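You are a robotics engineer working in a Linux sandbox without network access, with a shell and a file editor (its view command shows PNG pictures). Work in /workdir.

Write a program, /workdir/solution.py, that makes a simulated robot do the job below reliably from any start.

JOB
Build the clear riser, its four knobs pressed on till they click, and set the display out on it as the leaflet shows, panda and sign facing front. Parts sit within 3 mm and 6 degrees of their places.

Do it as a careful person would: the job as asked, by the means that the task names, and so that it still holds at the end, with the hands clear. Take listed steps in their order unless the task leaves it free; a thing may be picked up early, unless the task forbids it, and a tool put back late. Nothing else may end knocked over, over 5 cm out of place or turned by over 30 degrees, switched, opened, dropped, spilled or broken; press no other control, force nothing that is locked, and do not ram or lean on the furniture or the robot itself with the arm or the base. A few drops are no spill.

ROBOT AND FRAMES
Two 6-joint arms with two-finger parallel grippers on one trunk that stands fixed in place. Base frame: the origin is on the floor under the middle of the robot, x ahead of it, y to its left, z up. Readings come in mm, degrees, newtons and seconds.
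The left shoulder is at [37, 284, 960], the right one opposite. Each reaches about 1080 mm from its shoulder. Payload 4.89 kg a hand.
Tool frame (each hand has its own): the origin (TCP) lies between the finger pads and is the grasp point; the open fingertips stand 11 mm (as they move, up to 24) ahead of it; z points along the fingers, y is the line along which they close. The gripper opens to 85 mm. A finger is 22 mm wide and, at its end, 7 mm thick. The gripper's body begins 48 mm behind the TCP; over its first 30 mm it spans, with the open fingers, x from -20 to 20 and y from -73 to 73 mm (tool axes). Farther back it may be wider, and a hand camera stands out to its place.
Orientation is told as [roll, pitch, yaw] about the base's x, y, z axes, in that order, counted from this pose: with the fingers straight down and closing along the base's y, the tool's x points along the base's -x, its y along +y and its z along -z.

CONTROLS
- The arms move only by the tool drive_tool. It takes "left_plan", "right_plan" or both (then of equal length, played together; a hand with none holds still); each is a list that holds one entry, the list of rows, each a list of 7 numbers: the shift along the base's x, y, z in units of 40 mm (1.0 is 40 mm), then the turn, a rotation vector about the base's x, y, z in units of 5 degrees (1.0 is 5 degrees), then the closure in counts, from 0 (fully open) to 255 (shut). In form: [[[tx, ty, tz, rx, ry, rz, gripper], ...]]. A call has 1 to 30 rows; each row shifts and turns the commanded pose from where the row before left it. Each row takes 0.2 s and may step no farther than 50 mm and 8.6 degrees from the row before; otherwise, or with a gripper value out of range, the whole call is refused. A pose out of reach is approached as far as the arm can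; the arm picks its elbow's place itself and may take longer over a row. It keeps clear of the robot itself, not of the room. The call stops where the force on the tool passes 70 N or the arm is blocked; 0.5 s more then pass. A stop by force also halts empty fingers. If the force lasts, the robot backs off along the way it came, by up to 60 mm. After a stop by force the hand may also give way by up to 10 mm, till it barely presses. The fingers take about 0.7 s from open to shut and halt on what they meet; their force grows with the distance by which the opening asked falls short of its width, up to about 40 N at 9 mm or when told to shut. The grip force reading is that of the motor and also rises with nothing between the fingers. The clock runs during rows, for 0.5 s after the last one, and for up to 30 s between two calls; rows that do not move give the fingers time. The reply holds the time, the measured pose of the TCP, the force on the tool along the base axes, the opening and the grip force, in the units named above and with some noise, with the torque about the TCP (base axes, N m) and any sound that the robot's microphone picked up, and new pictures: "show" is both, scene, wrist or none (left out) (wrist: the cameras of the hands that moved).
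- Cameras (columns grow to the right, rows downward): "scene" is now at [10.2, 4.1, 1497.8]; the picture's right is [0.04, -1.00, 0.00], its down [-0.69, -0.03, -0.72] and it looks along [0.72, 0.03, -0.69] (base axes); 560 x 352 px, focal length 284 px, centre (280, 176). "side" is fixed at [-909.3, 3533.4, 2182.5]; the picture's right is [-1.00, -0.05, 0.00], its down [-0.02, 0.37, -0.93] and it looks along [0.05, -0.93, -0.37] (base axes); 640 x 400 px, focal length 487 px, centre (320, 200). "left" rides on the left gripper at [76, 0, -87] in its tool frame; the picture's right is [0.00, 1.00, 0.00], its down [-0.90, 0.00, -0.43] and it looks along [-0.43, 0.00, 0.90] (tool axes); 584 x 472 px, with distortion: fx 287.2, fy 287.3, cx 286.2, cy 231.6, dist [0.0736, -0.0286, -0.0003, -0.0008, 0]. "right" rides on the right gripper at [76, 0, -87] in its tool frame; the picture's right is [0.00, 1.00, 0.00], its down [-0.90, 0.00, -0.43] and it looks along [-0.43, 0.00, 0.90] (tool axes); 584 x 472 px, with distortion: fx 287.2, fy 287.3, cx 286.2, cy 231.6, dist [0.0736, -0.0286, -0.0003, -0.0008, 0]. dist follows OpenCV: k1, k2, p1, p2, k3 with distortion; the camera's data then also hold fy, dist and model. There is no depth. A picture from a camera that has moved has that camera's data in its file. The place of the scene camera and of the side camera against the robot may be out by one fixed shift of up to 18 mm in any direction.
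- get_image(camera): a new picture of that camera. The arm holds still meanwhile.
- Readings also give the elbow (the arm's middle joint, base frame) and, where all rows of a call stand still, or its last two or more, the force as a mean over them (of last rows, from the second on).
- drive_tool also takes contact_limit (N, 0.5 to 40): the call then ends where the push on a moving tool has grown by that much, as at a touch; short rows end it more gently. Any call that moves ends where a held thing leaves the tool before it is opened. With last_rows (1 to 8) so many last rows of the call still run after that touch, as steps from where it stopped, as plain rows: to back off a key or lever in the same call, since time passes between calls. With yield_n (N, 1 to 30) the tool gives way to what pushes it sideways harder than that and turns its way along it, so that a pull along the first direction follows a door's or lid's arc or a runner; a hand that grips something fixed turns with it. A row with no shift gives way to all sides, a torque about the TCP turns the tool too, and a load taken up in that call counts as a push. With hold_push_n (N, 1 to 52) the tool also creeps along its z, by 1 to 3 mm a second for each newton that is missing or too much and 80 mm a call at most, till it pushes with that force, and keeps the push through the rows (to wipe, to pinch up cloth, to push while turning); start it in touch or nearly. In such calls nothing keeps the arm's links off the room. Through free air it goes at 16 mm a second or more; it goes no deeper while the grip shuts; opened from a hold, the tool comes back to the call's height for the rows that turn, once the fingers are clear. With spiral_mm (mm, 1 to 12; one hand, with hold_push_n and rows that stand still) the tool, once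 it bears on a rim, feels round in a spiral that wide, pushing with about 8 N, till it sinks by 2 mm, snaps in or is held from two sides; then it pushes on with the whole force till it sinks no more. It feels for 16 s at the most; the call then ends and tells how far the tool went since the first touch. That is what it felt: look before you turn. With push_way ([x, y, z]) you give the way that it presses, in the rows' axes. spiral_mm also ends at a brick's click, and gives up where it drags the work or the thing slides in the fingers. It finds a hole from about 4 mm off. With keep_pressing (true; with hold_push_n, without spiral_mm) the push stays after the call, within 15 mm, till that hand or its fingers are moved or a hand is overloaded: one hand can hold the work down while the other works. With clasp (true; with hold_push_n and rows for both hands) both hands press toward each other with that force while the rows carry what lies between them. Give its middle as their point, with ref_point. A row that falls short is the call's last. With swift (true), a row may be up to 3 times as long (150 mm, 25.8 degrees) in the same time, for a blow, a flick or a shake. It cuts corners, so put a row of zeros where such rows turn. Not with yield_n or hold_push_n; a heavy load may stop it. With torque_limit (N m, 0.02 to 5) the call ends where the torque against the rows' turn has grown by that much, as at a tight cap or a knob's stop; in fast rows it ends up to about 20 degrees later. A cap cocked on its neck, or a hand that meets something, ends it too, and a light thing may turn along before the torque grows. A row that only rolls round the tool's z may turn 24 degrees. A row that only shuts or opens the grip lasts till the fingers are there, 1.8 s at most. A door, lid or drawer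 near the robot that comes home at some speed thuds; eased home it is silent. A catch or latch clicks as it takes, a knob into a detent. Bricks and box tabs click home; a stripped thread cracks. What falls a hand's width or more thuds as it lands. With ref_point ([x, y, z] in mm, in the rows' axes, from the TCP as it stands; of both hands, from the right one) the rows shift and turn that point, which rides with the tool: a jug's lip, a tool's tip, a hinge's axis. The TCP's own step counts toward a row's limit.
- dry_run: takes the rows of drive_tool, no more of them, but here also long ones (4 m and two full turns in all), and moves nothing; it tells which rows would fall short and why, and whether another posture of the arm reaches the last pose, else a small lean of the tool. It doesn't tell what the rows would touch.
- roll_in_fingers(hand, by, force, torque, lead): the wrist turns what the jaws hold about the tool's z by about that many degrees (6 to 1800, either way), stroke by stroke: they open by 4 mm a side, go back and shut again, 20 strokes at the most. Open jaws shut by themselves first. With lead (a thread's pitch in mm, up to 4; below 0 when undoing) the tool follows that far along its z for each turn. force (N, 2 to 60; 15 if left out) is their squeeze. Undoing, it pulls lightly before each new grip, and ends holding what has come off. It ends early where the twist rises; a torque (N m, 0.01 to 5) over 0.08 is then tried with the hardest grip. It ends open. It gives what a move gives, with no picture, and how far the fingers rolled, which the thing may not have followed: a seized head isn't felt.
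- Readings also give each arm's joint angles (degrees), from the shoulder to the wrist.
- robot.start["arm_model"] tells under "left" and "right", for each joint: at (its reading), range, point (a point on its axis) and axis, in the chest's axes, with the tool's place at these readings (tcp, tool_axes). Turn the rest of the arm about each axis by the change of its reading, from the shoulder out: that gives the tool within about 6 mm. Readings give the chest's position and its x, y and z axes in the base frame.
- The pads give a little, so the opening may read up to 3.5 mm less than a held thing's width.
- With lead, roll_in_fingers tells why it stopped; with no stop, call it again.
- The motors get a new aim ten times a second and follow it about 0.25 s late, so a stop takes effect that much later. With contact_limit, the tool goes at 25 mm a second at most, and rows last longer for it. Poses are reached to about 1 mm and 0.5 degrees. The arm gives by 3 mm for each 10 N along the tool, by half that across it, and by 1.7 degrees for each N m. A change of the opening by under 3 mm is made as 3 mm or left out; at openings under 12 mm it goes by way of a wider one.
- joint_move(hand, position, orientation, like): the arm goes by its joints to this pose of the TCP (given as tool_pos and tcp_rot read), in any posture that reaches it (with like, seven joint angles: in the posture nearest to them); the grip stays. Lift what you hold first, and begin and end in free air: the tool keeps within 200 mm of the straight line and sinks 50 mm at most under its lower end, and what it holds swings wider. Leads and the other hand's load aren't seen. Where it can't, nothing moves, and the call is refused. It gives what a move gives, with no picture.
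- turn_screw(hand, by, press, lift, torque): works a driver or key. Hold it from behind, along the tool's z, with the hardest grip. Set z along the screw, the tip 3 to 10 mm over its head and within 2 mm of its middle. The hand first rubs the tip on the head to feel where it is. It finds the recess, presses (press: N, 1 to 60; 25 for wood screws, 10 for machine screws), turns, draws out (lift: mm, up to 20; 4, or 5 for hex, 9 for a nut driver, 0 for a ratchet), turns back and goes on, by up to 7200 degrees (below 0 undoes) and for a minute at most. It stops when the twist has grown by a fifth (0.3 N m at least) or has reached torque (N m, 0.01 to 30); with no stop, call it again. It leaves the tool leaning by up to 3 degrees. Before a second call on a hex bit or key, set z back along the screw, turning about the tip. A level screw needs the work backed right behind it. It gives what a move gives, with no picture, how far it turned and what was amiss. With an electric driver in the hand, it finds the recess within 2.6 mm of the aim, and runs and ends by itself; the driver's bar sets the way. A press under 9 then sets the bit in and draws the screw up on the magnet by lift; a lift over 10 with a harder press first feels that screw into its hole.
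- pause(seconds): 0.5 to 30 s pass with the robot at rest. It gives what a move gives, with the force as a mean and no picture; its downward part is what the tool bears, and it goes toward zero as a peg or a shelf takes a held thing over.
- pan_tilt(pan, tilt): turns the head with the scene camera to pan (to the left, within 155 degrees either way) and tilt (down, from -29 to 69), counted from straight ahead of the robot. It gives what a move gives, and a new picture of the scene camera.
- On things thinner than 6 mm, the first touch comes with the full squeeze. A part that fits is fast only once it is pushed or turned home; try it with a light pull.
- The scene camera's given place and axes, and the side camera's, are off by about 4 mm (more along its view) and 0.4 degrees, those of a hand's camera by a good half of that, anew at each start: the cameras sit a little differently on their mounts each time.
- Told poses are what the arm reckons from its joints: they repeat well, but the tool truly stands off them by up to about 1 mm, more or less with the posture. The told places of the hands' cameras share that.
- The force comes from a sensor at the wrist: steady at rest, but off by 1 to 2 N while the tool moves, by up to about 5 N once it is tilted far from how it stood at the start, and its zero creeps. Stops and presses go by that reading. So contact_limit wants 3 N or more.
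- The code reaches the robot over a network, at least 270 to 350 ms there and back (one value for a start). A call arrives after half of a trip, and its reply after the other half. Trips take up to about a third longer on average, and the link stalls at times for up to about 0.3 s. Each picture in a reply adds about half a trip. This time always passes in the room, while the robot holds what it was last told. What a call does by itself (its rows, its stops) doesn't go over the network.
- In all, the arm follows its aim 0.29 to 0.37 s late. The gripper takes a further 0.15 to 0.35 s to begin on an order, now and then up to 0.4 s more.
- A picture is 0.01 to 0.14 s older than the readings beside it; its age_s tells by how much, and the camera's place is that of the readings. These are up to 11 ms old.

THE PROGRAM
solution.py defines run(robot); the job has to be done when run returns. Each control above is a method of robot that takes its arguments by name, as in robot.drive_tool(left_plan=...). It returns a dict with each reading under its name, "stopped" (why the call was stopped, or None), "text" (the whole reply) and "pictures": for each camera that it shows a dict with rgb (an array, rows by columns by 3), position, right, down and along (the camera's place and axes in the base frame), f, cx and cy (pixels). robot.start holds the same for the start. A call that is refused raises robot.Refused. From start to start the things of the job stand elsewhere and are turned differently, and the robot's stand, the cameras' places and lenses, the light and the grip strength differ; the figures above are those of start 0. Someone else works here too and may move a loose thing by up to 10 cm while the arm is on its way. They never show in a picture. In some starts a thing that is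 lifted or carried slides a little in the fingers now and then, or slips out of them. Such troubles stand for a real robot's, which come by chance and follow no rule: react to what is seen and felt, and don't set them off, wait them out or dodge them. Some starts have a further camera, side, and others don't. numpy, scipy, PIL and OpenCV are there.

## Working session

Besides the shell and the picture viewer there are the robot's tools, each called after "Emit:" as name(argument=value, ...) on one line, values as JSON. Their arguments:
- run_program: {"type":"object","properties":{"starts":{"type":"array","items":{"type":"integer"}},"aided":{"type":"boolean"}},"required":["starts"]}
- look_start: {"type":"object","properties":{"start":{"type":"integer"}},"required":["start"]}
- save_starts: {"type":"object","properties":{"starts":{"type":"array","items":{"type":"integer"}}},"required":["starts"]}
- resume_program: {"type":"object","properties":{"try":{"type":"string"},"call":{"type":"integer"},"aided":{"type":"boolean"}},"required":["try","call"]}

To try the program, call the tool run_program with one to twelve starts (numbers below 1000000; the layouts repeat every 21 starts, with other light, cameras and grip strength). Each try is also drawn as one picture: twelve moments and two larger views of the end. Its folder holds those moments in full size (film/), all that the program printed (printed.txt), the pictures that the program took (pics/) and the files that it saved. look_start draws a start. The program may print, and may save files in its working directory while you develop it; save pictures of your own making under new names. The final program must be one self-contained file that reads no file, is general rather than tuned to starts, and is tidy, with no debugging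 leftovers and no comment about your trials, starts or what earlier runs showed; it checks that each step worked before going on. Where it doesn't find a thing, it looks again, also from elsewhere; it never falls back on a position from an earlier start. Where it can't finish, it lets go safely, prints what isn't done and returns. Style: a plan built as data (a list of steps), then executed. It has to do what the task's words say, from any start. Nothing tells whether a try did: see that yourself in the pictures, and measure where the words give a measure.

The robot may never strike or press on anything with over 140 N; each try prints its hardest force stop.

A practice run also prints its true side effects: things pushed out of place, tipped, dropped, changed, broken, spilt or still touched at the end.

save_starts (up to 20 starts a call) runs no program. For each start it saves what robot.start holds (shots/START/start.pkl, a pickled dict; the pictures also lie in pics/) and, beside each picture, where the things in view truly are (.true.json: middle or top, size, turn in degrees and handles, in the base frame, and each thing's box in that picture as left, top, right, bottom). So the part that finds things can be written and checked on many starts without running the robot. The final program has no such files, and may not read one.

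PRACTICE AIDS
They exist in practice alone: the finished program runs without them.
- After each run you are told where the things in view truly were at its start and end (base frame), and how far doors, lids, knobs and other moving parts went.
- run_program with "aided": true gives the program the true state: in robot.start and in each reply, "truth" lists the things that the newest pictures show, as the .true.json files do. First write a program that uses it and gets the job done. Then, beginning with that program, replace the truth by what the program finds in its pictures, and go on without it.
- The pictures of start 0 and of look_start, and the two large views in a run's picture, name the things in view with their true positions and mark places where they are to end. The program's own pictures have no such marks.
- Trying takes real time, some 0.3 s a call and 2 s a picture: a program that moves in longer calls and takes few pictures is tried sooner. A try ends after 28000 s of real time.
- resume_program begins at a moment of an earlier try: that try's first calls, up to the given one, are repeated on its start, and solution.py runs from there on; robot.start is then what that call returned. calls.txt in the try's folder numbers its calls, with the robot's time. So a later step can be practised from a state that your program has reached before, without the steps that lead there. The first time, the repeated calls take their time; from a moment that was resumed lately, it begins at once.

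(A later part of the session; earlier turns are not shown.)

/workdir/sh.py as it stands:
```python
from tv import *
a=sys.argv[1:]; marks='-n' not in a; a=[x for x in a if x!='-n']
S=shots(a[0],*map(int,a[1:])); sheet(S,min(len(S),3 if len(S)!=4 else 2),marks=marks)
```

```bash
cd /workdir && cat src/e_hands.py src/f_scene.py
```

```text
# --------------------------------------------------------------------------------------- hands

class Hand:
    """One arm with its gripper and its camera."""

    def __init__(self, robot, name, side):
        self.robot, self.name, self.side = robot, name, side
        self.lens, self.asked, self.clicked, self.knocks = Lens(), OPEN, False, 0
        self.held, self.grasp, self.handle, self.tries = None, None, None, 0
        self.note(robot.start)

    def note(self, reply):
        self.tool = tool_pose(reply[f"{self.name}_tool_pos"], reply[f"{self.name}_tcp_rot"])
        self.opening = reply[f"{self.name}_grip_width"]
        self.force = np.array(reply[f"{self.name}_contact_force"])
        self.clicked |= "snap" in reply["text"] or "click" in reply["text"]
        if self.held:
            self.held.pose = self.tool @ inverse(self.grasp)

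    def play(self, rows, **options):
        """Play rows of six numbers; returns why the robot stopped short, or None."""
        counts = int(np.clip(round((OPEN - self.asked) / 0.335), 0, 255))
        for first in range(0, len(rows), 30):
            plan = [[[*map(float, row), counts] for row in rows[first:first + 30]]]
            reply = self.robot.drive_tool(**{f"{self.name}_plan": plan}, **options)
            self.note(reply)
            empty = self.opening < self.asked + 1.3 or "left the tool" in (reply["stopped"] or "")
            if self.held and empty:
                thing, self.held = self.held, None
                thing.lost = True
                raise Setback(f"the {thing.kind} slipped out of the fingers")
            if reply["stopped"]:
                return reply["stopped"]
        return None

    def rows(self, poses, strides):
        """The rows that lead through the poses, each leg in strides of at most so many mm."""
        rows, last = [], self.tool
        for pose, stride in zip(poses, np.broadcast_to(strides, len(poses))):
            shift = place_of(pose) - place_of(last)
            turn = Rotation.from_matrix(pose[:3, :3] @ last[:3, :3].T).as_rotvec(degrees=True)
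            count = int(np.ceil(max(length(shift) / stride, length(turn) / min(8, stride), 1)))
            rows += [np.r_[shift / 40, turn / 5] / count] * count
            last = pose
        return rows

    def go(self, poses, stride=30):
        """Move through free air."""
        stopped = self.play(self.rows(poses, stride) + [np.zeros(6)])
        self.knocks += bool(stopped)
        if stopped and self.knocks > 2:
            raise Failure(f"the {self.name} arm keeps running into things")
        if stopped or length(place_of(self.tool) - place_of(poses[-1])) > 12:
            raise Setback(f"the {self.name} arm did not get through ({stopped or 'it fell short'})")

    def lower(self, goal, gently=0, limit=4):
        """Go down to the goal, the last `gently` mm slowly, or till the tool meets something.
        Returns how far above the goal it then stands."""
        height = self.tool[2, 3] - goal[2, 3]
        self.go([within_reach(self.side, raised(goal, height))])
        beyond = 2 if self.held and not self.handle.hover else 0
        legs = [raised(goal, min(height, gently)), raised(goal, -beyond)]
        self.play(self.rows(legs, (5, 1.5)), contact_limit=limit)
        return self.tool[2, 3] - goal[2, 3]

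    def slack(self):
        """How far the held thing could slide down before it left the fingers."""
        tips = apply(self.tool, [fingertip(self.opening) * Z])
        return apply(self.held.pose, self.held.shape.points)[:, 2].max() - tips[0, 2]

    def rise(self, height):
        self.go([raised(self.tool, height)])

    def press(self, force, seconds=1.0):
        """Push straight down with this force, then ease off. Returns the force that was reached."""
        self.play([np.zeros(6)] * round(seconds / 0.2), hold_push_n=force, push_way=[0, 0, -1])
        reached = self.force[2]
        for _ in range(3):
            if self.force[2] > 5:
                self.rise(0.25 * (self.force[2] - 2))
        return reached

    def drag(self, shift):
        """Draw what is under the fingertips along with a light press; it lags a little."""
        rows = self.rows([frame(shift * (1 + 0.7 / length(shift))) @ self.tool], 1.5)
        self.play(rows + [np.zeros(6)] * 2, hold_push_n=5, push_way=[0, 0, -1])

    def move_fingers(self, opening):
        self.asked = float(np.clip(opening, 0, OPEN))
        self.play([np.zeros(6)] * 4)

    def look(self):
        picture = self.robot.get_image(camera=self.name)["pictures"][self.name]
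        return View(picture, self.lens, self.tool, self.opening)


def vantage(point, distance, angles):
    """The tool pose at these angles from which the hand's camera looks at the point."""
    return tool_pose(point, angles) @ frame(np.array([0.43, 0, -0.9]) * distance - (76, 0, -87))

# ----------------------------------------------------------------------------- what stands where

INVENTORY = ["plinth", "rack", "leaflet", "red tub", "green tub", "yellow tin", "orange tin",
             "blue tin", "sign in holder", "panda", "dish", *["truffle"] * 3, *["knob"] * 4, "deck"]
FLOORS = {"plinth": PLINTH_TOP, "rack": RACK_TOP, "deck": DECK_TOP, "dish": DISH_FLOOR}


class Scene:
    """What is known of the table and the things on it."""

    def __init__(self):
        self.sides, self.things = None, []

    def all(self, kind):
        return [thing for thing in self.things if thing.kind == kind]

    def one(self, kind):
        return self.all(kind)[0]

    def riders(self, base):
        """The thing itself and, after it, everything that stands on it."""
        return [base] + [thing for thing in self.things
                         if thing is not base and thing.rides_on(base)]

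    def without(self, *things):
        return [thing for thing in self.things if thing not in things and not thing.lost]

    def inland(self, points):
        """How far the points lie inside the table's edges."""
        return -(points[..., :2] @ self.sides[:, :2].T + self.sides[:, 2]).max(-1)

    def sharpen(self, thing, views, reaches=(5, 3, 2, 2)):
        """Refine the pose of a resting thing by its edges, and by those of the parts set in it."""
        group = [rider for rider in self.riders(thing) if rider is thing or rider.rim]
        turn = 10 if thing.shows_yaw and not (thing.measured and len(views) == 1) else 0
        return refine(group, views, self.without(*group), [4, 4, 0, 0, 0, turn], reaches)

    def confirm(self, thing, views):
        """Whether the views show the thing about where it should be; if so, update its pose."""
        matcher = Matcher(thing, views, self.without(thing), thing.rest)
        expected, fits = thing.pose, []
        starts = [expected]
        if not thing.measured:
            spot = matcher.climb(expected @ inverse(matcher.rest), 3, 4 * thing.shows_yaw)
            starts.append(spot @ matcher.rest)
        for thing.pose in starts:
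            fits.append((*self.sharpen(thing, views), thing.pose))
        count, share, pose = max(fits, key=lambda fit: fit[0])
        likeness = matcher.likeness(pose @ inverse(matcher.rest))
        there = count >= 10 and (share > 0.5 or share > 0.3 and (likeness > 0.55 or count > 100))
        if thing.measured and len(views) == 1:
            # One picture only touches up a measured pose: the more it shows, the more it counts.
            shift = place_of(pose) - place_of(expected)
            there = there and (length(shift) < 2.5 or count > 150)
            pose = frame(shift * count / (count + 60)) @ expected
        thing.pose = pose if there else expected
        return there

    def ground(self, thing, step):
        """A grid of the spots on which the thing could lie, and what is under each."""
        spots = table_grid(step)
        under = np.full(spots.shape[:2], None)
        for base in self.without(*self.riders(thing)):
            if base.kind in FLOORS and base.shape.radius > thing.shape.radius:
                top = base.pose[2, 3] + FLOORS[base.kind]
                local = apply(inverse(base.pose), spots)
                over = (abs(local[..., :2]) < base.shape.points.max(0)[:2]).all(-1)
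                over &= spots[..., 2] < top
                spots[over, 2], under[over] = top, base
        return spots, under

    def matches(self, thing, views, rests, near, within, skip=()):
        """For each way of resting, the seat that suits the thing's colours best: within a
        distance of a point, but not around the points to skip. The likeliest comes first."""
        step = 5 if thing.kind in ("deck", "post") else min(max(thing.shape.radius / 5, 4), 16)
        spots, under = self.ground(thing, step)
        allowed = (self.inland(spots) > 8) & (length(spots[..., :2] - near[:2]) < within)
        for point in skip:
            allowed &= length(spots[..., :2] - point[:2]) > (45 if thing.kind == "post" else 15)
        found = []
        for rest in rests:
            matcher = Matcher(thing, views, self.without(*self.riders(thing)), rest)
            spot = matcher.search(spots, allowed, step)
            if spot is None or self.inland(place_of(spot)) < 0:
                continue
            base, pose = under.flat[length(spots - place_of(spot)).argmin()], spot @ matcher.rest
            seat = Seat(base, inverse(base.pose) @ pose if base else pose)
            if matcher.likeness(spot, 0.1) >= 0.42:
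                found.append((matcher.score(spot), seat))
        return [seat for _, seat in sorted(found, key=lambda entry: -entry[0])]

    def discover(self, thing, views, rests=("upright",), near=Z, within=np.inf, skip=()):
        """Search the views for the thing; tells whether it was found."""
        seats = self.matches(thing, views, rests, near, within, skip)
        if seats:
            seats[0].receive(thing)
            self.sharpen(thing, views)
        if seats and thing.kind == "leaflet":       # its drawings make the colours a rough guide
            starts = thing.pose @ level(*grid(0, (-15, 0, 15), 0, range(-12, 13, 6)))
            best_fit(thing, starts, views, self.without(thing), 0.3, (15, 15, 0, 0, 0, 10))
        return bool(seats)

    def identify(self, thing, views):
        """Settle how a thing rests: of all the ways that its colours allow, it is the one whose
        outlines meet the most edges in close views. Tells whether they meet enough."""
        def turns(vectors):
            return frame(thing.centre) @ turned(vectors) @ frame(-thing.centre) @ thing.pose

        def rate(weight):
            counts, shares = np.transpose([self.recount(thing, view) for view in views])
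            merit = counts @ shares
            fits.append((weight * merit, merit / max(counts.sum(), 1), thing.seat))

        if thing.kind == "post":
            return read_post(thing, views, [other for other in self.without(thing)
                                            if other.kind != "leaflet"])
        fits, radius = [], thing.shape.radius
        for seat in self.matches(thing, views, thing.shape.rests, thing.centre, radius + 10):
            seat.receive(thing)
            matcher = Matcher(thing, views, self.without(thing), thing.rest)
            yaws = np.arange(0, 360, (30 if radius < 20 else 180) if thing.lies else 360)
            for thing.pose in turns(np.outer(yaws, Z)):
                if radius < 20:     # its outline is much the same any way up, so its colour counts
                    spot = matcher.climb(thing.pose @ inverse(matcher.rest), 3, 0)
                    thing.pose = spot @ matcher.rest
                    self.sharpen(thing, views, (5, 3, 2))
                    rate(matcher.coverage(thing.pose @ inverse(matcher.rest)) ** 6)
                else:
                    self.sharpen(thing, views, (8, 5, 3))
                    rate(1)
        if not fits:
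            return False
        _, share, seat = max(fits, key=lambda fit: fit[0])
        seat.receive(thing)
        if thing.kind in PORTABLE and radius > 30 and (thing.lies or share < 0.5):
            # One side of it may be propped up on something.
            tilted = turns(12 * about(Z, np.arange(0, 360, 45))[:, :3, 0])
            best_fit(thing, raised(tilted, radius / 6), views, self.without(thing))
            rate(0.85)
        _, share, seat = max(fits, key=lambda fit: fit[0])
        seat.receive(thing)
        if thing.kind == "sign":
            read_sign(thing, views[0])
        return share > (0.4 if thing.lies else 0.45)

    def stuck(self, thing, views):
        """Whether the views show the thing aslant in the mouth of its hole; updates its pose."""
        seat = thing.pose
        tilt, azimuth = grid(range(8, 25, 4), range(0, 360, 15))
        starts = raised(seat, thing.rim - 4) @ turned(tilt[:, None] * about(Z, azimuth)[:, :3, 0])
        fitted = best_fit(thing, starts, views, self.without(thing), 0.6)
        return fitted and length(place_of(thing.pose) - place_of(seat)) < thing.rim + 5

    def recount(self, thing, view):
        """How many outline points of the thing meet edges, and what share, after a small shift."""
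        pose, group = thing.pose, self.riders(thing)
        result = refine(group, [view], self.without(*group), [1.5, 1.5, 0, 0, 0, 0], (4, 2))
        thing.pose = pose
        return result

    def free_spots(self, thing, near, reserved=()):
        """Well spread spots on the table with room for the thing, the nearest first."""
        spots = table_grid(10).reshape(-1, 3)
        room = Relief(self.without(thing) + list(reserved)).room(spots) - thing.shape.radius
        tools = frame(spots + 70 * Z) @ DOWN
        reached = np.maximum(posture(1, tools)[0], posture(-1, tools)[0]) > 15
        cost = length(spots[:, :2] - near[:2]) - 4 * room.clip(max=60)
        cost[(room < 16) | (self.inland(spots) < 55) | ~reached] = np.inf
        while np.isfinite(cost).any():
            spot = spots[cost.argmin()]
            yield spot
            cost[length(spots - spot) < 70] = np.inf

    def way_out(self, thing):
        """The direction in which the thing soonest gets to where it can be taken; or None."""
        relief, ways = Relief(self.without(thing)), []
        body = apply(thing.pose, thing_skin(thing.shape)[:, :3])
        for way, far in product(about(Z, np.arange(0, 360, 20))[:, :3, 0], (15, 40, 80)):
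            path = body + np.linspace(5, far, 6)[:, None, None] * way
            blocked = np.mean(relief.room(path, body[:, 2].min() + 3) == 0)
            there = Thing(thing.kind, frame(far * way) @ thing.pose)
            rolls = thing.lies * abs(np.cross(way, thing.pose[:3, 2])[2])
            if blocked < 0.04 and self.inland(there.centre) > 30:
                cost = grasp_cost(there, relief) + far / 5 + 300 * blocked + 30 * rolls
                ways.append((cost, way))
        cost, way = min(ways, key=lambda entry: entry[0], default=(np.inf, None))
        return way if np.isfinite(cost) else None

    def in_the_way(self, thing, paths, margin):
        """For each path of a sliding thing, which of the other things it comes too near."""
        others = self.without(*self.riders(thing))
        limit = thing.shape.points.max(0)[:2] + margin
        hits = []
        for other in others:
            points = apply(other.pose, thing_skin(other.shape)[:, :3])
            points = points[points[:, 2] < TABLE + 70] * (1, 1, 0)
            edge = trace(points[ConvexHull(points[:, :2]).vertices], 12)
            hits.append((abs(apply(inverse(paths), edge)[..., :2]) < limit).all(-1).any((-1, -2)))
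        return others, np.transpose(hits)
```

```bash
cd /workdir && grep -v '  #' runs/051_start148/log.txt | awk '$1>380 && $1<1000' | cut -c1-200; echo; awk '$1>395 && $1<441' runs/051_start148/log.txt | cut -c1-190; echo; awk '$1>790 && $1<900' runs/051_start148/log.txt | cut -c1-190
```

```text
 382.4   look p041_take_r 
 382.4   confirm sign in holder True n 266 share 0.55 like 0.35 [ 693.7 -310.1  740. ] 81.2 err [-1.3 -5.1  0. ] yaw -0.8 tilt 0.0/0
 396.4   look p042_set_down_r held err [ 0.  -6.   4.9] yaw -0.4 tilt 0.5/3
 396.4   confirm plinth True n 204 share 0.58 like 0.54 [802.5  40.1 740. ] -90.2 err [-0.6 -0.9  0. ] yaw -0.2 tilt 0.0/0
 595.6 PRINT stand the sign in its slot: the sign does not go down into its place; trying again
 597.9   look p043_set_down_r held err [-0.3 -6.1 -2.5] yaw 0.0 tilt 0.2/0
 597.9   confirm plinth True n 216 share 0.62 like 0.55 [802.2  39.9 740. ] -90.2 err [-0.9 -1.1  0. ] yaw -0.2 tilt 0.0/0
 795.3 PRINT stand the sign in its slot: the sign does not go down into its place; trying again
 800.8   look p044_set_down_r held err [-0.7 -6.4 -2.2] yaw -0.5 tilt 0.4/0
 800.8   confirm holder True n 105 share 0.56 like 0.53 [ 693.1 -310.4  740. ] 80.6 err [-0.9 -6.4  0. ] yaw -0.4 tilt 0.0/0
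 817.0   look p045_check_r 
 817.0   confirm sign True n 24 share 0.40 like 0.64 [ 692.4 -310.4  746. ] -100.1 no truth
 817.0   plan sign upright [ 693.1 -310.4  746. ] -> [741.9 -69.9 760. ] R c1.1 w4 o19 | lean 0 roll -83 spare 284 | lean 0 roll -73 spare 157 0.2s
 822.6   look p046_take_r 
 822.6   confirm holder True n 203 share 0.59 like 0.36 [ 693.5 -309.2  740. ] 80.4 err [-1.5 -4.2  0. ] yaw -0.6 tilt 0.0/0
 836.6   look p047_set_down_r held err [ 0.7 -3.8 -0.9] yaw -0.5 tilt 0.2/0
 836.6   confirm plinth True n 213 share 0.61 like 0.51 [802.3  40.  740. ] -90.2 err [-0.8 -1.   0. ] yaw -0.2 tilt 0.0/0

 396.4   #143 r 22 d [ 49.3 240.6  72.8] g 255  -> [741.9, -69.0, 861.5] F [0.4, -1.0, -0.8] w 4.0 24.3 
 396.4   look p042_set_down_r held err [ 0.  -6.   4.9] yaw -0.4 tilt 0.5/3
 396.4   confirm plinth True n 204 share 0.58 like 0.54 [802.5  40.1 740. ] -90.2 err [-0.6 -0.9  0. ] yaw -0.2 tilt 0.0/0
 398.6   #145 r 2 d [ 0.2 -0.7  0. ] g 255  -> [742.0, -70.4, 861.2] F [1.0, -0.9, -0.6] w 4.0 24.9 
 402.1   #146 r 23 d [  0.1   0.7 -60.6] g 255 {'contact_limit': 4} -> [742.4, -69.0, 821.1] F [0.8, -0.7, 0.2] w 4.0 25.0 stopped in row 13: TOUCH
 404.1   #147 r 5 d [0. 0. 0.] g 255 {'hold_push_n': 8} -> [742.8, -68.9, 820.8] F [0.1, -1.8, 7.0] w 4.0 24.7 
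 405.5   #148 r 2 d [0.  0.  1.2] g 255  -> [742.8, -69.0, 820.9] F [-0.7, -1.5, 5.7] w 4.0 24.9 
 406.9   #149 r 2 d [0.  0.  0.9] g 255  -> [742.8, -69.0, 820.9] F [-0.5, -1.1, 5.9] w 4.0 25.2 
 408.3   #150 r 2 d [0. 0. 1.] g 255  -> [742.5, -69.2, 820.9] F [0.5, 0.6, 3.1] w 4.0 24.9 
 409.8   #151 r 2 d [ 0.  0. 18.] g 255  -> [742.6, -69.2, 837.1] F [0.7, -0.2, -1.2] w 4.0 25.1 
 411.3   #152 r 2 d [-6.5 -0.5  0. ] g 255  -> [735.7, -69.7, 836.6] F [1.4, -0.4, -1.0] w 4.0 25.0 
 415.4   #153 r 18 d [  0.4   0.  -24. ] g 255 {'contact_limit': 4} -> [736.4, -69.6, 820.5] F [1.1, -0.6, -0.1] w 4.0 25.0 stopped in row 16: TOUCH
 416.9   #154 r 2 d [0. 0. 5.] g 255  -> [736.3, -69.5, 825.6] F [0.8, -0.2, -1.2] w 4.0 24.7 
 418.3   #155 r 2 d [ 5.8 -0.2  0. ] g 255  -> [742.2, -70.3, 824.8] F [0.3, -0.5, -0.4] w 4.0 25.4 
 420.8   #156 r 14 d [ -0.1   0.6 -18.3] g 255 {'contact_limit': 4} -> [742.1, -69.0, 820.7] F [0.6, -0.4, 0.7] w 4.0 25.0 stopped in row 8: TOUCH
 422.8   #157 r 5 d [0. 0. 0.] g 255 {'hold_push_n': 8} -> [742.4, -69.0, 820.2] F [0.2, -2.0, 6.9] w 4.0 24.7 
 424.2   #158 r 2 d [0.  0.  1.2] g 255  -> [742.4, -68.7, 820.3] F [1.0, -1.4, 5.0] w 4.0 25.1 
 425.7   #159 r 2 d [0.  0.  5.2] g 255  -> [742.0, -69.3, 822.6] F [0.1, -1.0, -0.5] w 4.0 25.2 
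 427.1   #160 r 2 d [ 1.5 -0.4  0. ] g 255  -> [743.1, -70.2, 822.6] F [0.7, -0.2, -0.3] w 4.0 24.9 
 429.1   #161 r 12 d [  0.4   0.5 -16.1] g 255 {'contact_limit': 4} -> [743.9, -69.0, 820.6] F [0.7, -1.5, 1.2] w 4.0 24.8 stopped in row 6: TOUCH
 431.1   #162 r 5 d [0. 0. 0.] g 255 {'hold_push_n': 8} -> [744.3, -68.9, 820.3] F [-0.6, -2.2, 7.7] w 4.0 25.0 
 432.5   #163 r 2 d [0.  0.  1.4] g 255  -> [744.4, -68.7, 820.4] F [-0.3, -1.4, 3.9] w 4.0 25.0 
 434.0   #164 r 2 d [0.  0.  5.1] g 255  -> [743.6, -69.2, 822.4] F [0.5, -1.2, -1.3] w 4.0 25.2 
 435.5   #165 r 2 d [-0.8  0.7  0. ] g 255  -> [743.6, -69.2, 822.5] F [0.7, -1.2, -1.2] w 4.0 24.5 
 437.5   #166 r 12 d [ -0.8   0.7 -16. ] g 255 {'contact_limit': 4} -> [742.4, -67.5, 820.6] F [0.9, -0.5, -0.1] w 4.0 25.3 stopped in row 6: TOUCH
 439.5   #167 r 5 d [0. 0. 0.] g 255 {'hold_push_n': 8} -> [742.8, -67.5, 820.1] F [1.8, -1.8, 7.1] w 4.0 24.9 

 791.8   #369 r 12 d [ -0.8  -0.  -16.2] g 255 {'contact_limit': 4} -> [744.2, -71.2, 817.7] F [1.4, -0.8, 1.4] w 4.0 25.1 stopped in row 8: TOUCH
 793.8   #370 r 5 d [0. 0. 0.] g 255 {'hold_push_n': 8} -> [744.3, -71.2, 817.5] F [-0.3, -2.4, 8.0] w 4.0 25.4 
 795.3   #371 r 2 d [0.  0.  1.5] g 255  -> [744.4, -71.0, 817.6] F [0.3, -1.5, 5.0] w 4.0 24.8 
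 795.3 PRINT stand the sign in its slot: the sign does not go down into its place; trying again
 800.8   #372 r 22 d [ -50.7 -239.1   30.1] g 255  -> [692.4, -311.3, 845.3] F [1.1, 0.0, 0.0] w 4.0 25.2 
 800.8   look p044_set_down_r held err [-0.7 -6.4 -2.2] yaw -0.5 tilt 0.4/0
 800.8   confirm holder True n 105 share 0.56 like 0.53 [ 693.1 -310.4  740. ] 80.6 err [-0.9 -6.4  0. ] yaw -0.4 tilt 0.0/0
 803.0   #374 r 2 d [0.7 0.9 0. ] g 255  -> [693.3, -309.7, 845.2] F [1.0, -1.1, -0.5] w 4.0 25.7 
 808.5   #375 r 22 d [ -0.2  -0.7 -52.7] g 255 {'contact_limit': 4} -> [694.1, -311.2, 792.5] F [0.9, -0.7, 1.6] w 4.0 24.5 
 810.6   #376 r 4 d [0. 0. 0.] g 222  -> [694.1, -311.2, 792.5] F [0.9, -0.9, 0.9] w 10.8 0.0 
 812.7   #377 r 5 d [ 0.   0.  63.1] g 222  -> [693.7, -310.8, 855.1] F [0.6, -1.0, -0.5] w 10.8 0.2 
 817.0   #378 r 16 d [-34.7   0.4  -0.6] g 222  -> [658.6, -310.9, 854.6] F [0.9, -0.8, -0.2] w 10.8 0.0 
 817.0   look p045_check_r 
 817.0   confirm sign True n 24 share 0.40 like 0.64 [ 692.4 -310.4  746. ] -100.1 no truth
 817.0   plan sign upright [ 693.1 -310.4  746. ] -> [741.9 -69.9 760. ] R c1.1 w4 o19 | lean 0 roll -83 spare 284 | lean 0 roll -73 spare 157 0.2s
 822.6   #380 r 16 d [34.5  0.5  1.5] g 198  -> [693.3, -310.7, 856.1] F [0.9, -0.9, -0.8] w 18.8 0.1 
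 822.6   look p046_take_r 
 822.6   confirm holder True n 203 share 0.59 like 0.36 [ 693.5 -309.2  740. ] 80.4 err [-1.5 -4.2  0. ] yaw -0.6 tilt 0.0/0
 824.8   #382 r 2 d [0.2 1.5 0. ] g 198  -> [693.2, -309.6, 855.9] F [0.8, -0.7, -0.7] w 18.8 0.0 
 828.8   #383 r 15 d [  0.3   0.4 -67.5] g 198 {'contact_limit': 6} -> [693.8, -309.2, 788.1] F [0.4, -0.5, -0.5] w 18.8 0.1 
 831.1   #384 r 4 d [0. 0. 0.] g 255  -> [693.9, -309.2, 788.3] F [0.2, -0.6, -0.4] w 4.0 25.6 
 836.6   #385 r 22 d [ 48.  239.3  73.1] g 255  -> [741.7, -69.7, 861.4] F [0.7, -0.8, -0.9] w 4.0 25.0 
 836.6   look p047_set_down_r held err [ 0.7 -3.8 -0.9] yaw -0.5 tilt 0.2/0
 836.6   confirm plinth True n 213 share 0.61 like 0.51 [802.3  40.  740. ] -90.2 err [-0.8 -1.   0. ] yaw -0.2 tilt 0.0/0
 838.8   #387 r 2 d [ 0.3 -0.1  0. ] g 255  -> [741.7, -69.7, 861.5] F [0.8, -1.0, -0.8] w 4.0 25.3 
 843.1   #388 r 23 d [  0.3  -0.1 -61.2] g 255 {'contact_limit': 4} -> [742.1, -69.6, 813.9] F [0.7, -0.4, 0.2] w 4.0 25.0 stopped in row 17: TOUCH
 845.2   #389 r 5 d [0. 0. 0.] g 255 {'hold_push_n': 8} -> [742.4, -69.9, 813.5] F [-1.5, -1.9, 7.9] w 4.0 24.6 
 846.6   #390 r 2 d [0.  0.  1.5] g 255  -> [742.2, -69.8, 813.5] F [1.3, -0.9, 5.7] w 4.0 24.9 
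 848.0   #391 r 2 d [0.  0.  0.9] g 255  -> [742.4, -69.7, 813.6] F [0.1, -1.3, 4.4] w 4.0 25.0 
 849.4   #392 r 2 d [ 0.  0. 18.] g 255  -> [741.6, -70.3, 829.6] F [0.9, -0.2, -1.5] w 4.0 25.2 
 850.9   #393 r 2 d [-5.6  0.5  0. ] g 255  -> [736.0, -69.3, 830.0] F [0.5, -0.2, -0.5] w 4.0 24.9 
 854.5   #394 r 13 d [  0.   -0.5 -17.7] g 255 {'contact_limit': 4} -> [736.5, -70.0, 813.8] F [0.4, -0.5, 2.8] w 4.0 25.2 
 855.9   #395 r 2 d [0.  0.  5.5] g 255  -> [736.4, -70.3, 818.1] F [1.1, -0.8, -0.7] w 4.0 25.4 
 857.3   #396 r 2 d [5.6 0.5 0. ] g 255  -> [741.3, -69.9, 818.1] F [0.6, -0.6, -0.1] w 4.0 25.0 
 859.6   #397 r 13 d [  0.7   0.1 -17.8] g 255 {'contact_limit': 4} -> [742.9, -69.2, 814.2] F [1.0, -0.6, 0.6] w 4.0 24.6 stopped in row 7: TOUCH
 861.6   #398 r 5 d [0. 0. 0.] g 255 {'hold_push_n': 8} -> [743.1, -69.1, 813.8] F [0.3, -1.7, 6.8] w 4.0 24.6 
 863.0   #399 r 2 d [0.  0.  1.2] g 255  -> [742.9, -68.9, 813.8] F [1.1, -1.2, 5.0] w 4.0 24.9 
 864.5   #400 r 2 d [0.  0.  5.5] g 255  -> [742.5, -69.7, 815.6] F [0.5, -0.8, -1.0] w 4.0 24.8 
 865.9   #401 r 2 d [ 0.9 -0.1  0. ] g 255  -> [743.5, -69.7, 815.6] F [0.6, -0.5, -0.3] w 4.0 25.2 
 868.0   #402 r 12 d [ -0.1  -0.1 -15.3] g 255 {'contact_limit': 4} -> [743.8, -69.4, 813.8] F [0.7, -0.7, 0.7] w 4.0 25.5 stopped in row 6: TOUCH
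 870.0   #403 r 5 d [0. 0. 0.] g 255 {'hold_push_n': 8} -> [743.9, -69.5, 813.4] F [0.5, -1.4, 7.1] w 4.0 25.2 
 871.5   #404 r 2 d [0.  0.  1.3] g 255  -> [744.0, -69.2, 813.6] F [0.9, -1.0, 5.8] w 4.0 25.0 
 873.0   #405 r 2 d [0. 0. 1.] g 255  -> [743.8, -69.1, 813.6] F [1.4, -0.4, 3.7] w 4.0 25.4 
 874.5   #406 r 2 d [0.  0.  5.7] g 255  -> [743.2, -69.6, 816.8] F [0.7, -0.8, -0.8] w 4.0 25.1 
 875.8   #407 r 2 d [-0.5  1.   0. ] g 255  -> [743.3, -68.3, 816.7] F [0.4, -1.5, -0.7] w 4.0 25.5 
 878.1   #408 r 12 d [ -0.6  -0.3 -16.4] g 255 {'contact_limit': 4} -> [742.7, -68.1, 813.5] F [-0.3, -0.5, -0.7] w 4.0 24.7 stopped in row 7: TOUCH
 880.2   #409 r 5 d [0. 0. 0.] g 255 {'hold_push_n': 8} -> [742.5, -68.2, 813.4] F [0.0, -1.7, 7.2] w 4.0 25.0 
 881.6   #410 r 2 d [0.  0.  1.3] g 255  -> [742.8, -68.4, 813.4] F [-0.7, 0.5, 5.5] w 4.0 25.6 
 883.0   #411 r 2 d [0.  0.  0.9] g 255  -> [742.5, -68.2, 813.5] F [1.0, -0.5, 3.8] w 4.0 25.0 
 884.5   #412 r 2 d [0.  0.  5.8] g 255  -> [742.5, -68.5, 817.3] F [0.8, 0.1, -1.0] w 4.0 25.3 
 885.9   #413 r 2 d [-1.2 -0.1  0. ] g 255  -> [741.2, -68.6, 817.4] F [0.6, -0.6, -0.6] w 4.0 25.1 
 888.2   #414 r 13 d [  0.1   0.  -17.1] g 255 {'contact_limit': 4} -> [741.7, -68.6, 813.4] F [0.5, 0.0, 0.9] w 4.0 25.1 stopped in row 7: TOUCH
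 890.2   #415 r 5 d [0. 0. 0.] g 255 {'hold_push_n': 8} -> [741.5, -68.7, 813.1] F [0.8, -1.0, 7.9] w 4.0 24.8 
 891.6   #416 r 2 d [0.  0.  1.5] g 255  -> [741.8, -68.5, 813.3] F [0.8, -0.5, 4.0] w 4.0 24.4 
 893.0   #417 r 2 d [0. 0. 6.] g 255  -> [741.0, -69.4, 816.0] F [0.6, -0.1, -0.8] w 4.0 24.9 
 894.4   #418 r 2 d [-0.4 -0.4  0. ] g 255  -> [741.0, -69.2, 817.1] F [0.7, -0.1, -1.2] w 4.0 24.9 
 896.4   #419 r 12 d [ -0.4  -0.6 -16.8] g 255 {'contact_limit': 4} -> [740.3, -70.4, 814.6] F [0.7, -0.3, -0.2] w 4.0 24.8 stopped in row 6: TOUCH
 898.4   #420 r 5 d [0. 0. 0.] g 255 {'hold_push_n': 8} -> [740.5, -70.1, 814.3] F [-0.8, 0.1, 7.1] w 4.0 25.0 
 899.8   #421 r 2 d [0.  0.  1.3] g 255  -> [740.7, -70.2, 814.3] F [0.1, -0.2, 5.7] w 4.0 25.5 
```

```bash
cd /workdir && grep -v '  #' runs/051_start157/log.txt | awk '$1>740 && $1<1400' | cut -c1-200; echo; awk '$1>785 && $1<880' runs/051_start157/log.txt | cut -c1-190
```

```text
 741.0   look p076_take_r 
 741.0   confirm deck True n 284 share 1.00 like 1.00 [622.6 -58.4 740. ] -89.9 err [0.6 0.6 0. ] yaw 0.1 tilt 0.0/0
 755.1   look p077_set_down_r held err [0.5 0.2 4.6] yaw 0.5 tilt 0.2/0
 755.1   refine deck n 285 share 1.00 change [ 0.   0.1 -4.6] [ 0.2 -0.5 -0.1] err [ 0.3  0.3 -0. ] yaw 0.4 tilt 0.4/0
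 755.1   refine deck n 285 share 1.00 change [0.  0.1 1.4] [ 0.2 -0.5 -0.1] err [ 0.3  0.3 -0. ] yaw 0.4 tilt 0.4/0
 755.1   refine deck n 285 share 1.00 change [0.  0.1 7.4] [ 0.2 -0.5 -0.1] err [ 0.3  0.3 -0. ] yaw 0.4 tilt 0.4/0
 755.1   refine deck n 275 share 0.96 change [ 0.   0.1 13.3] [ 0.2 -0.6 -0.1] err [ 0.3  0.3 -0.1] yaw 0.4 tilt 0.5/0
 771.8   look p078_look_at_ends_r 
 775.3   look p079_look_at_ends_r 
 775.3   refine deck n 608 share 0.97 change [ 0.6  0.1 -0.2] [-0.1  0.3 -0.2] err [ 0.7  0.3 -0.2] yaw 0.3 tilt 0.3/0
 775.3   refine deck n 608 share 0.97 change [ 0.6  0.1 -6.2] [-0.1  0.3 -0.2] err [ 0.7  0.3 -0.2] yaw 0.3 tilt 0.3/0
 775.3   refine deck n 608 share 0.97 change [  0.6   0.1 -12.2] [-0.1  0.3 -0.2] err [ 0.7  0.3 -0.2] yaw 0.3 tilt 0.3/0
 775.3 STEP set knob 1 on its post call 270
 775.3   plan knob upright [872.4 192.9 740. ] -> [881.4 109.9 851.4] L c2.7 w20 o35 | lean 5 roll -39 spare 102 | lean 5 roll -34 spare 53 0.3s
 785.7   look p080_take_l 
 785.7   confirm knob False n 9 share 0.21 like 0.39 [872.4 192.9 740. ] 0.0 err [112.4  -8.1  -0. ] yaw -0.0 tilt 0.0/0
 789.0   look p081_take_l 
 789.0   confirm knob True n 17 share 0.63 like 0.83 [863.6 204.  740. ] 0.0 err [103.6   3.   -0. ] yaw -0.0 tilt 0.0/0
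 792.4 PRINT set knob 1 on its post: the knob has moved; trying again
 792.4   plan knob upright [863.6 204.  740. ] -> [881.4 109.9 851.4] L c0.6 w20 o35 | lean 0 roll -39 spare 94 | lean 0 roll -34 spare 33 0.3s
 794.9   look p082_take_l 
 794.9   confirm knob True n 31 share 0.65 like 0.87 [863.5 203.7 740. ] 0.0 err [103.5   2.7  -0. ] yaw -0.0 tilt 0.0/0
 807.2   look p083_set_down_l held err [121.1 -91.1 156.2] yaw -0.0 tilt 0.0/0
 807.2   confirm plinth True n 489 share 0.51 like 1.00 [807.7 -53.1 740. ] -90.5 err [ 1.6 -1.1  0. ] yaw -0.5 tilt 0.0/0
1009.7 PRINT set knob 1 on its post: the knob does not go down into its place; trying again
1011.8   look p084_set_down_l held err [122.4 -92.2 154.8] yaw 0.0 tilt 0.3/0
1011.8   confirm plinth True n 507 share 0.54 like 1.00 [807.5 -53.2 740. ] -90.5 err [ 0.4 -1.2  0. ] yaw -0.5 tilt 0.0/0
1222.7 PRINT set knob 1 on its post: the knob does not go down into its place; trying again
1242.3   look p085_examine_l 
1247.3   look p086_examine_l 
1252.3   look p087_examine_l 
1257.2   look p088_examine_l 
1257.2   identify knob True lying 0 [868.5 198.3 750. ] 136.6 err [102.    3.4   1. ] yaw -0.0 tilt 90.0/0 2.0s
1257.2   plan knob lying 0 [868.5 198.3 750. ] -> [840. 200. 740.] L c13.2 w20 o35 | lean 40 roll -39 spare 229 | lean 50 roll 42 spare 27 0.3s
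1267.4   look p089_take_l 
1267.4   confirm knob True n 47 share 0.85 like 0.83 [867.9 197.9 750. ] 136.1 err [101.5   3.1   1. ] yaw -0.0 tilt 90.0/0
1299.9   look p090_examine_l 
1304.9   look p091_examine_l 
1309.9   look p092_examine_l 
1314.8   look p093_examine_l 
1314.8   identify knob True upright [840.9 201.5 740. ] 0.0 err [80.9  0.5 -0. ] yaw -0.0 tilt 0.0/0 1.9s
1314.8   plan knob upright [840.9 201.5 740. ] -> [882.5 109.1 851.4] L c0.6 w20 o35 | lean 0 roll -39 spare 116 | lean 0 roll -34 spare 32 0.3s
1325.0   look p094_take_l 
1325.0   confirm knob True n 41 share 1.00 like 0.69 [840.9 201.6 740. ] 0.0 err [80.9  0.6 -0. ] yaw -0.0 tilt 0.0/0
1338.6   look p095_set_down_l held err [122.1 -91.  155.3] yaw 0.0 tilt 0.1/0
1338.6   confirm plinth True n 537 share 0.57 like 1.00 [807.3 -53.2 740. ] -90.5 err [ 0.2 -1.2  0. ] yaw -0.5 tilt 0.0/0
1350.0   look p096_check_l 
1350.0   confirm plinth True n 516 share 0.56 like 1.00 [807.2 -53.2 740. ] -90.5 err [ 0.1 -1.2  0. ] yaw -0.5 tilt 0.0/0
1350.0   confirm knob True n 35 share 0.95 like 0.71 [882.2 109.1 851.4] -0.5 err [122.2 -91.9 111.4] yaw -0.0 tilt 0.0/0
1350.0 STEP set knob 2 on its post call 562
1350.0   plan knob upright [760.5 200.5 740. ] -> [ 879.3 -216.8  851.4] R c1.5 w20 o35 | lean 10 roll -28 spare 30 | lean 10 roll -26 spare 110 0.3s
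1362.6   look p097_take_r 
1362.6   confirm knob True n 32 share 0.91 like 0.73 [759.9 200.9 740. ] 0.0 err [-0.1 -0.1 -0. ] yaw -0.0 tilt 0.0/0
1383.6   look p098_set_down_r held err [ 0.4 -0.3 -0.2] yaw -0.0 tilt 0.2/1
1383.6   confirm plinth True n 464 share 0.66 like 1.00 [806.8 -52.9 740. ] -90.5 err [-0.3 -0.9  0. ] yaw -0.5 tilt 0.0/0
1395.1   look p099_check_r 
1395.1   confirm plinth True n 536 share 0.74 like 1.00 [806.8 -52.6 740. ] -90.5 err [-0.3 -0.6  0. ] yaw -0.5 tilt 0.0/0
1395.1   confirm knob True n 37 share 1.00 like 0.59 [ 878.7 -216.5  851.4] -30.5 err [ 0.7  0.5 -0.6] yaw -0.0 tilt 0.0/0
1395.1 STEP set knob 3 on its post call 576
1395.1   plan knob upright [792.9 283.7 740. ] -> [805.7 110.4 851.4] L c0.5 w20 o35 | lean 0 roll 0 spare 182 | lean 0 roll -3 spare 103 0.4s

 785.7   #272 l 18 d [ 242.  -326.9 -217.4] g 151  -> [872.0, 192.0, 841.8] F [0.2, 0.5, 0.8] w 34.4 0.1 
 785.7   look p080_take_l 
 785.7   confirm knob False n 9 share 0.21 like 0.39 [872.4 192.9 740. ] 0.0 err [112.4  -8.1  -0. ] yaw -0.0 tilt 0.0/0
 789.0   #274 l 7 d [  0.   0. 110.] g 151  -> [872.2, 192.8, 952.0] F [0.3, 0.3, 1.0] w 34.4 0.0 
 789.0   look p081_take_l 
 789.0   confirm knob True n 17 share 0.63 like 0.83 [863.6 204.  740. ] 0.0 err [103.6   3.   -0. ] yaw -0.0 tilt 0.0/0
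 792.4   #276 l 7 d [ -0.2  -0.8 -96. ] g 151  -> [872.4, 191.9, 856.2] F [0.0, 0.7, 1.0] w 34.4 0.1 
 792.4 PRINT set knob 1 on its post: the knob has moved; trying again
 792.4   plan knob upright [863.6 204.  740. ] -> [881.4 109.9 851.4] L c0.6 w20 o35 | lean 0 roll -39 spare 94 | lean 0 roll -34 spare 33 0.3s
 794.9   #277 l 6 d [ -8.8  12.1 -40.3] g 151  -> [863.8, 203.8, 816.2] F [1.2, 0.4, 0.3] w 34.4 0.1 
 794.9   look p082_take_l 
 794.9   confirm knob True n 31 share 0.65 like 0.87 [863.5 203.7 740. ] 0.0 err [103.5   2.7  -0. ] yaw -0.0 tilt 0.0/0
 797.0   #279 l 2 d [-0.3 -0.1  0. ] g 151  -> [863.8, 203.8, 816.3] F [1.2, 0.2, 0.7] w 34.4 0.0 
 800.3   #280 l 11 d [ -0.3  -0.1 -50. ] g 151 {'contact_limit': 6} -> [862.9, 203.6, 765.9] F [0.1, 0.7, 0.6] w 34.4 0.0 
 803.0   #281 l 4 d [0. 0. 0.] g 204  -> [863.0, 203.6, 766.0] F [0.4, 0.6, 0.8] w 19.6 17.1 
 807.2   #282 l 15 d [ 18.2 -93.5 156.3] g 204  -> [880.9, 110.1, 922.2] F [0.8, 1.7, 0.4] w 19.6 17.2 
 807.2   look p083_set_down_l held err [121.1 -91.1 156.2] yaw -0.0 tilt 0.0/0
 807.2   confirm plinth True n 489 share 0.51 like 1.00 [807.7 -53.1 740. ] -90.5 err [ 1.6 -1.1  0. ] yaw -0.5 tilt 0.0/0
 809.6   #284 l 2 d [ 1.5 -0.7  0. ] g 204  -> [882.4, 109.2, 922.6] F [1.1, 1.1, -0.2] w 19.6 17.3 
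 813.5   #285 l 19 d [ -0.    0.2 -47.2] g 204 {'contact_limit': 4} -> [882.8, 109.5, 885.8] F [0.5, 1.0, 1.3] w 19.6 17.1 stopped in row 15: TOUCH
 815.5   #286 l 5 d [0. 0. 0.] g 204 {'hold_push_n': 8} -> [883.1, 109.4, 885.8] F [-0.2, 1.1, 7.8] w 19.6 17.4 
 817.0   #287 l 2 d [0.  0.  1.5] g 204  -> [883.1, 109.4, 885.8] F [-0.2, 1.0, 4.8] w 19.6 16.7 
 818.5   #288 l 2 d [ 0.   0.  14.5] g 204  -> [882.8, 109.4, 897.8] F [0.1, 0.1, 0.0] w 19.6 17.1 
 820.1   #289 l 2 d [3.8 4.2 0. ] g 204  -> [886.4, 113.1, 897.8] F [0.7, 0.7, 0.6] w 19.6 17.3 
 823.3   #290 l 11 d [  0.2   0.5 -13.9] g 204 {'contact_limit': 4} -> [886.7, 113.7, 885.2] F [0.2, 0.8, 2.9] w 19.6 17.2 
 824.8   #291 l 2 d [0.  0.  5.7] g 204  -> [886.5, 113.7, 889.9] F [0.5, 0.8, 0.2] w 19.6 16.9 
 826.3   #292 l 2 d [-4.1 -4.3  0. ] g 204  -> [883.0, 110.4, 889.8] F [0.8, 0.1, 0.3] w 19.6 17.3 
 828.7   #293 l 11 d [ -0.6  -1.  -14.4] g 204 {'contact_limit': 4} -> [882.3, 108.9, 885.9] F [0.6, 0.5, 1.8] w 19.6 17.3 stopped in row 7: TOUCH
 830.7   #294 l 5 d [0. 0. 0.] g 204 {'hold_push_n': 8} -> [882.5, 108.9, 885.9] F [0.3, 0.8, 7.9] w 19.6 17.0 
 832.2   #295 l 2 d [0.  0.  1.5] g 204  -> [882.4, 108.9, 885.9] F [0.7, 0.6, 4.9] w 19.6 17.4 
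 833.8   #296 l 2 d [0. 0. 5.] g 204  -> [882.3, 109.1, 888.6] F [0.9, 0.2, 0.8] w 19.6 17.0 
 835.3   #297 l 2 d [1.5 0.3 0. ] g 204  -> [883.3, 108.8, 888.7] F [0.4, 0.4, 0.4] w 19.6 16.6 
 837.5   #298 l 10 d [  0.5   0.6 -13.3] g 204 {'contact_limit': 4} -> [883.8, 109.5, 885.8] F [0.6, 0.6, 1.6] w 19.6 17.0 stopped in row 6: TOUCH
 839.6   #299 l 5 d [0. 0. 0.] g 204 {'hold_push_n': 8} -> [884.0, 109.5, 885.8] F [-0.1, 1.0, 6.3] w 19.6 17.4 
 841.0   #300 l 2 d [0.  0.  1.1] g 204  -> [883.9, 109.5, 885.8] F [0.6, 0.6, 5.2] w 19.6 17.1 
 842.5   #301 l 2 d [0.  0.  0.8] g 204  -> [883.9, 109.5, 885.8] F [0.5, 0.6, 5.6] w 19.6 16.7 
 844.0   #302 l 2 d [0.  0.  0.9] g 204  -> [883.9, 109.5, 885.8] F [0.5, 0.7, 4.0] w 19.6 16.6 
 845.5   #303 l 2 d [0.  0.  5.1] g 204  -> [883.8, 109.7, 890.3] F [0.9, 0.4, 0.2] w 19.6 17.5 
 847.0   #304 l 2 d [-0.7  0.9  0. ] g 204  -> [883.0, 110.7, 890.4] F [0.8, 0.0, 0.2] w 19.6 16.8 
 849.4   #305 l 11 d [  0.1  -0.1 -15. ] g 204 {'contact_limit': 4} -> [882.9, 110.9, 885.7] F [1.0, 0.5, 1.3] w 19.6 17.1 stopped in row 7: TOUCH
 851.5   #306 l 5 d [0. 0. 0.] g 204 {'hold_push_n': 8} -> [883.4, 110.9, 885.7] F [0.7, 1.1, 7.3] w 19.6 17.5 
 853.0   #307 l 2 d [0.  0.  1.3] g 204  -> [883.5, 110.6, 885.7] F [0.6, 0.7, 6.0] w 19.6 17.0 
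 854.4   #308 l 2 d [0. 0. 1.] g 204  -> [883.5, 110.6, 885.7] F [0.9, 0.5, 4.5] w 19.6 17.3 
 855.9   #309 l 2 d [0.  0.  5.2] g 204  -> [883.7, 110.7, 888.7] F [0.9, 0.4, 0.0] w 19.6 16.8 
 857.4   #310 l 2 d [-2.  -0.1  0. ] g 204  -> [881.6, 110.8, 888.9] F [0.7, 0.1, 0.3] w 19.6 16.4 
 859.6   #311 l 10 d [  0.1  -0.2 -13.5] g 204 {'contact_limit': 4} -> [881.4, 110.2, 885.8] F [1.2, -0.1, 1.7] w 19.6 17.0 stopped in row 6: TOUCH
 861.7   #312 l 5 d [0. 0. 0.] g 204 {'hold_push_n': 8} -> [881.8, 110.2, 885.8] F [0.6, 0.1, 7.9] w 19.6 16.8 
 863.2   #313 l 2 d [0.  0.  1.5] g 204  -> [881.8, 110.2, 885.8] F [0.6, 0.3, 4.6] w 19.6 16.4 
 864.6   #314 l 2 d [0.  0.  5.1] g 204  -> [881.8, 109.9, 888.8] F [0.5, -0.2, 0.5] w 19.6 17.1 
 866.2   #315 l 2 d [-0.8 -0.5  0. ] g 204  -> [880.7, 110.1, 888.5] F [0.4, 0.0, 0.4] w 19.6 16.8 
 868.3   #316 l 10 d [  0.3  -0.7 -13.1] g 204 {'contact_limit': 4} -> [880.9, 109.2, 885.8] F [0.4, 0.4, 1.8] w 19.6 16.3 stopped in row 7: TOUCH
 870.4   #317 l 5 d [0. 0. 0.] g 204 {'hold_push_n': 8} -> [881.3, 109.2, 885.8] F [-0.2, 0.6, 8.2] w 19.6 16.8 
 871.9   #318 l 2 d [0.  0.  1.5] g 204  -> [881.3, 109.2, 885.8] F [0.5, 0.4, 5.2] w 19.6 17.5 
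 873.4   #319 l 2 d [0.  0.  0.8] g 204  -> [881.2, 109.2, 885.8] F [0.3, 0.6, 3.8] w 19.6 17.0 
 874.8   #320 l 2 d [0.  0.  5.1] g 204  -> [881.0, 109.2, 889.9] F [0.6, 0.4, 0.8] w 19.6 17.1 
 876.2   #321 l 2 d [ 0.7 -1.   0. ] g 204  -> [881.9, 107.9, 889.4] F [0.3, -0.3, 0.9] w 19.6 16.6 
 878.8   #322 l 11 d [ -0.2   0.3 -14. ] g 204 {'contact_limit': 4} -> [881.8, 108.1, 885.9] F [0.6, -0.1, 2.2] w 19.6 17.1 stopped in row 8: TOUCH
```

```bash
cd /workdir && python sh.py 051_start148 41 42 44 46 && echo ok; grep -n 'knob' runs/051_start157/log.txt | awk '$2<790' | cut -c1-200 | head -40; grep -n 'holder' runs/051_start148/log.txt | cut -c1-200 | head; grep GRADE runs/051_start148/log.txt | cut -c1-400
```

```text
ok
30:  26.2   discover knob True upright like 0.67 [871.9 194.1 740. ] 0.0  0.2s
31:  26.2   discover knob True upright like 0.56 [760.3 202.5 740. ] 0.0  0.2s
32:  26.2   discover knob True upright like 0.57 [793.2 285.  740. ] 0.0  0.2s
33:  26.2   discover knob True upright like 0.61 [846.1 287.2 740. ] 0.0  0.2s
88: 106.6   confirm knob True n 60 share 0.94 like 0.67 [872.4 192.9 740. ] 0.0 err [112.4  -8.1  -0. ] yaw -0.0 tilt 0.0/0
89: 106.6   confirm knob True n 61 share 0.88 like 0.57 [760.5 200.5 740. ] 0.0 err [ 0.5 -0.5 -0. ] yaw -0.0 tilt 0.0/0
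90: 106.6   confirm knob True n 59 share 0.89 like 0.58 [792.9 283.7 740. ] 0.0 err [32.9 82.7 -0. ] yaw -0.0 tilt 0.0/0
91: 106.6   confirm knob True n 42 share 0.82 like 0.61 [845.7 286.5 740. ] 0.0 err [85.7 85.5 -0. ] yaw -0.0 tilt 0.0/0
521: 775.3 STEP set knob 1 on its post call 270
522: 775.3   plan knob upright [872.4 192.9 740. ] -> [881.4 109.9 851.4] L c2.7 w20 o35 | lean 5 roll -39 spare 102 | lean 5 roll -34 spare 53 0.3s
526: 785.7   confirm knob False n 9 share 0.21 like 0.39 [872.4 192.9 740. ] 0.0 err [112.4  -8.1  -0. ] yaw -0.0 tilt 0.0/0
529: 789.0   confirm knob True n 17 share 0.63 like 0.83 [863.6 204.  740. ] 0.0 err [103.6   3.   -0. ] yaw -0.0 tilt 0.0/0
24:  27.5   discover sign in holder True upright like 0.64 [ 690.9 -304.6  740. ] 81.8  0.3s
82: 107.5   confirm sign in holder True n 206 share 0.63 like 0.44 [ 693.5 -304.6  740. ] 81.6 err [-1.5  0.4  0. ] yaw -0.4 tilt 0.0/0
221: 382.4   confirm sign in holder True n 266 share 0.55 like 0.35 [ 693.7 -310.1  740. ] 81.2 err [-1.3 -5.1  0. ] yaw -0.8 tilt 0.0/0
460: 800.8   confirm holder True n 105 share 0.56 like 0.53 [ 693.1 -310.4  740. ] 80.6 err [-0.9 -6.4  0. ] yaw -0.4 tilt 0.0/0
471: 822.6   confirm holder True n 203 share 0.59 like 0.36 [ 693.5 -309.2  740. ] 80.4 err [-1.5 -4.2  0. ] yaw -0.6 tilt 0.0/0
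1988.5 PRINT GRADE knob unseen; knob unseen; knob unseen; knob unseen; sign unseen; truffle [-1.8, 1.5, 0.2] y0 t0
```

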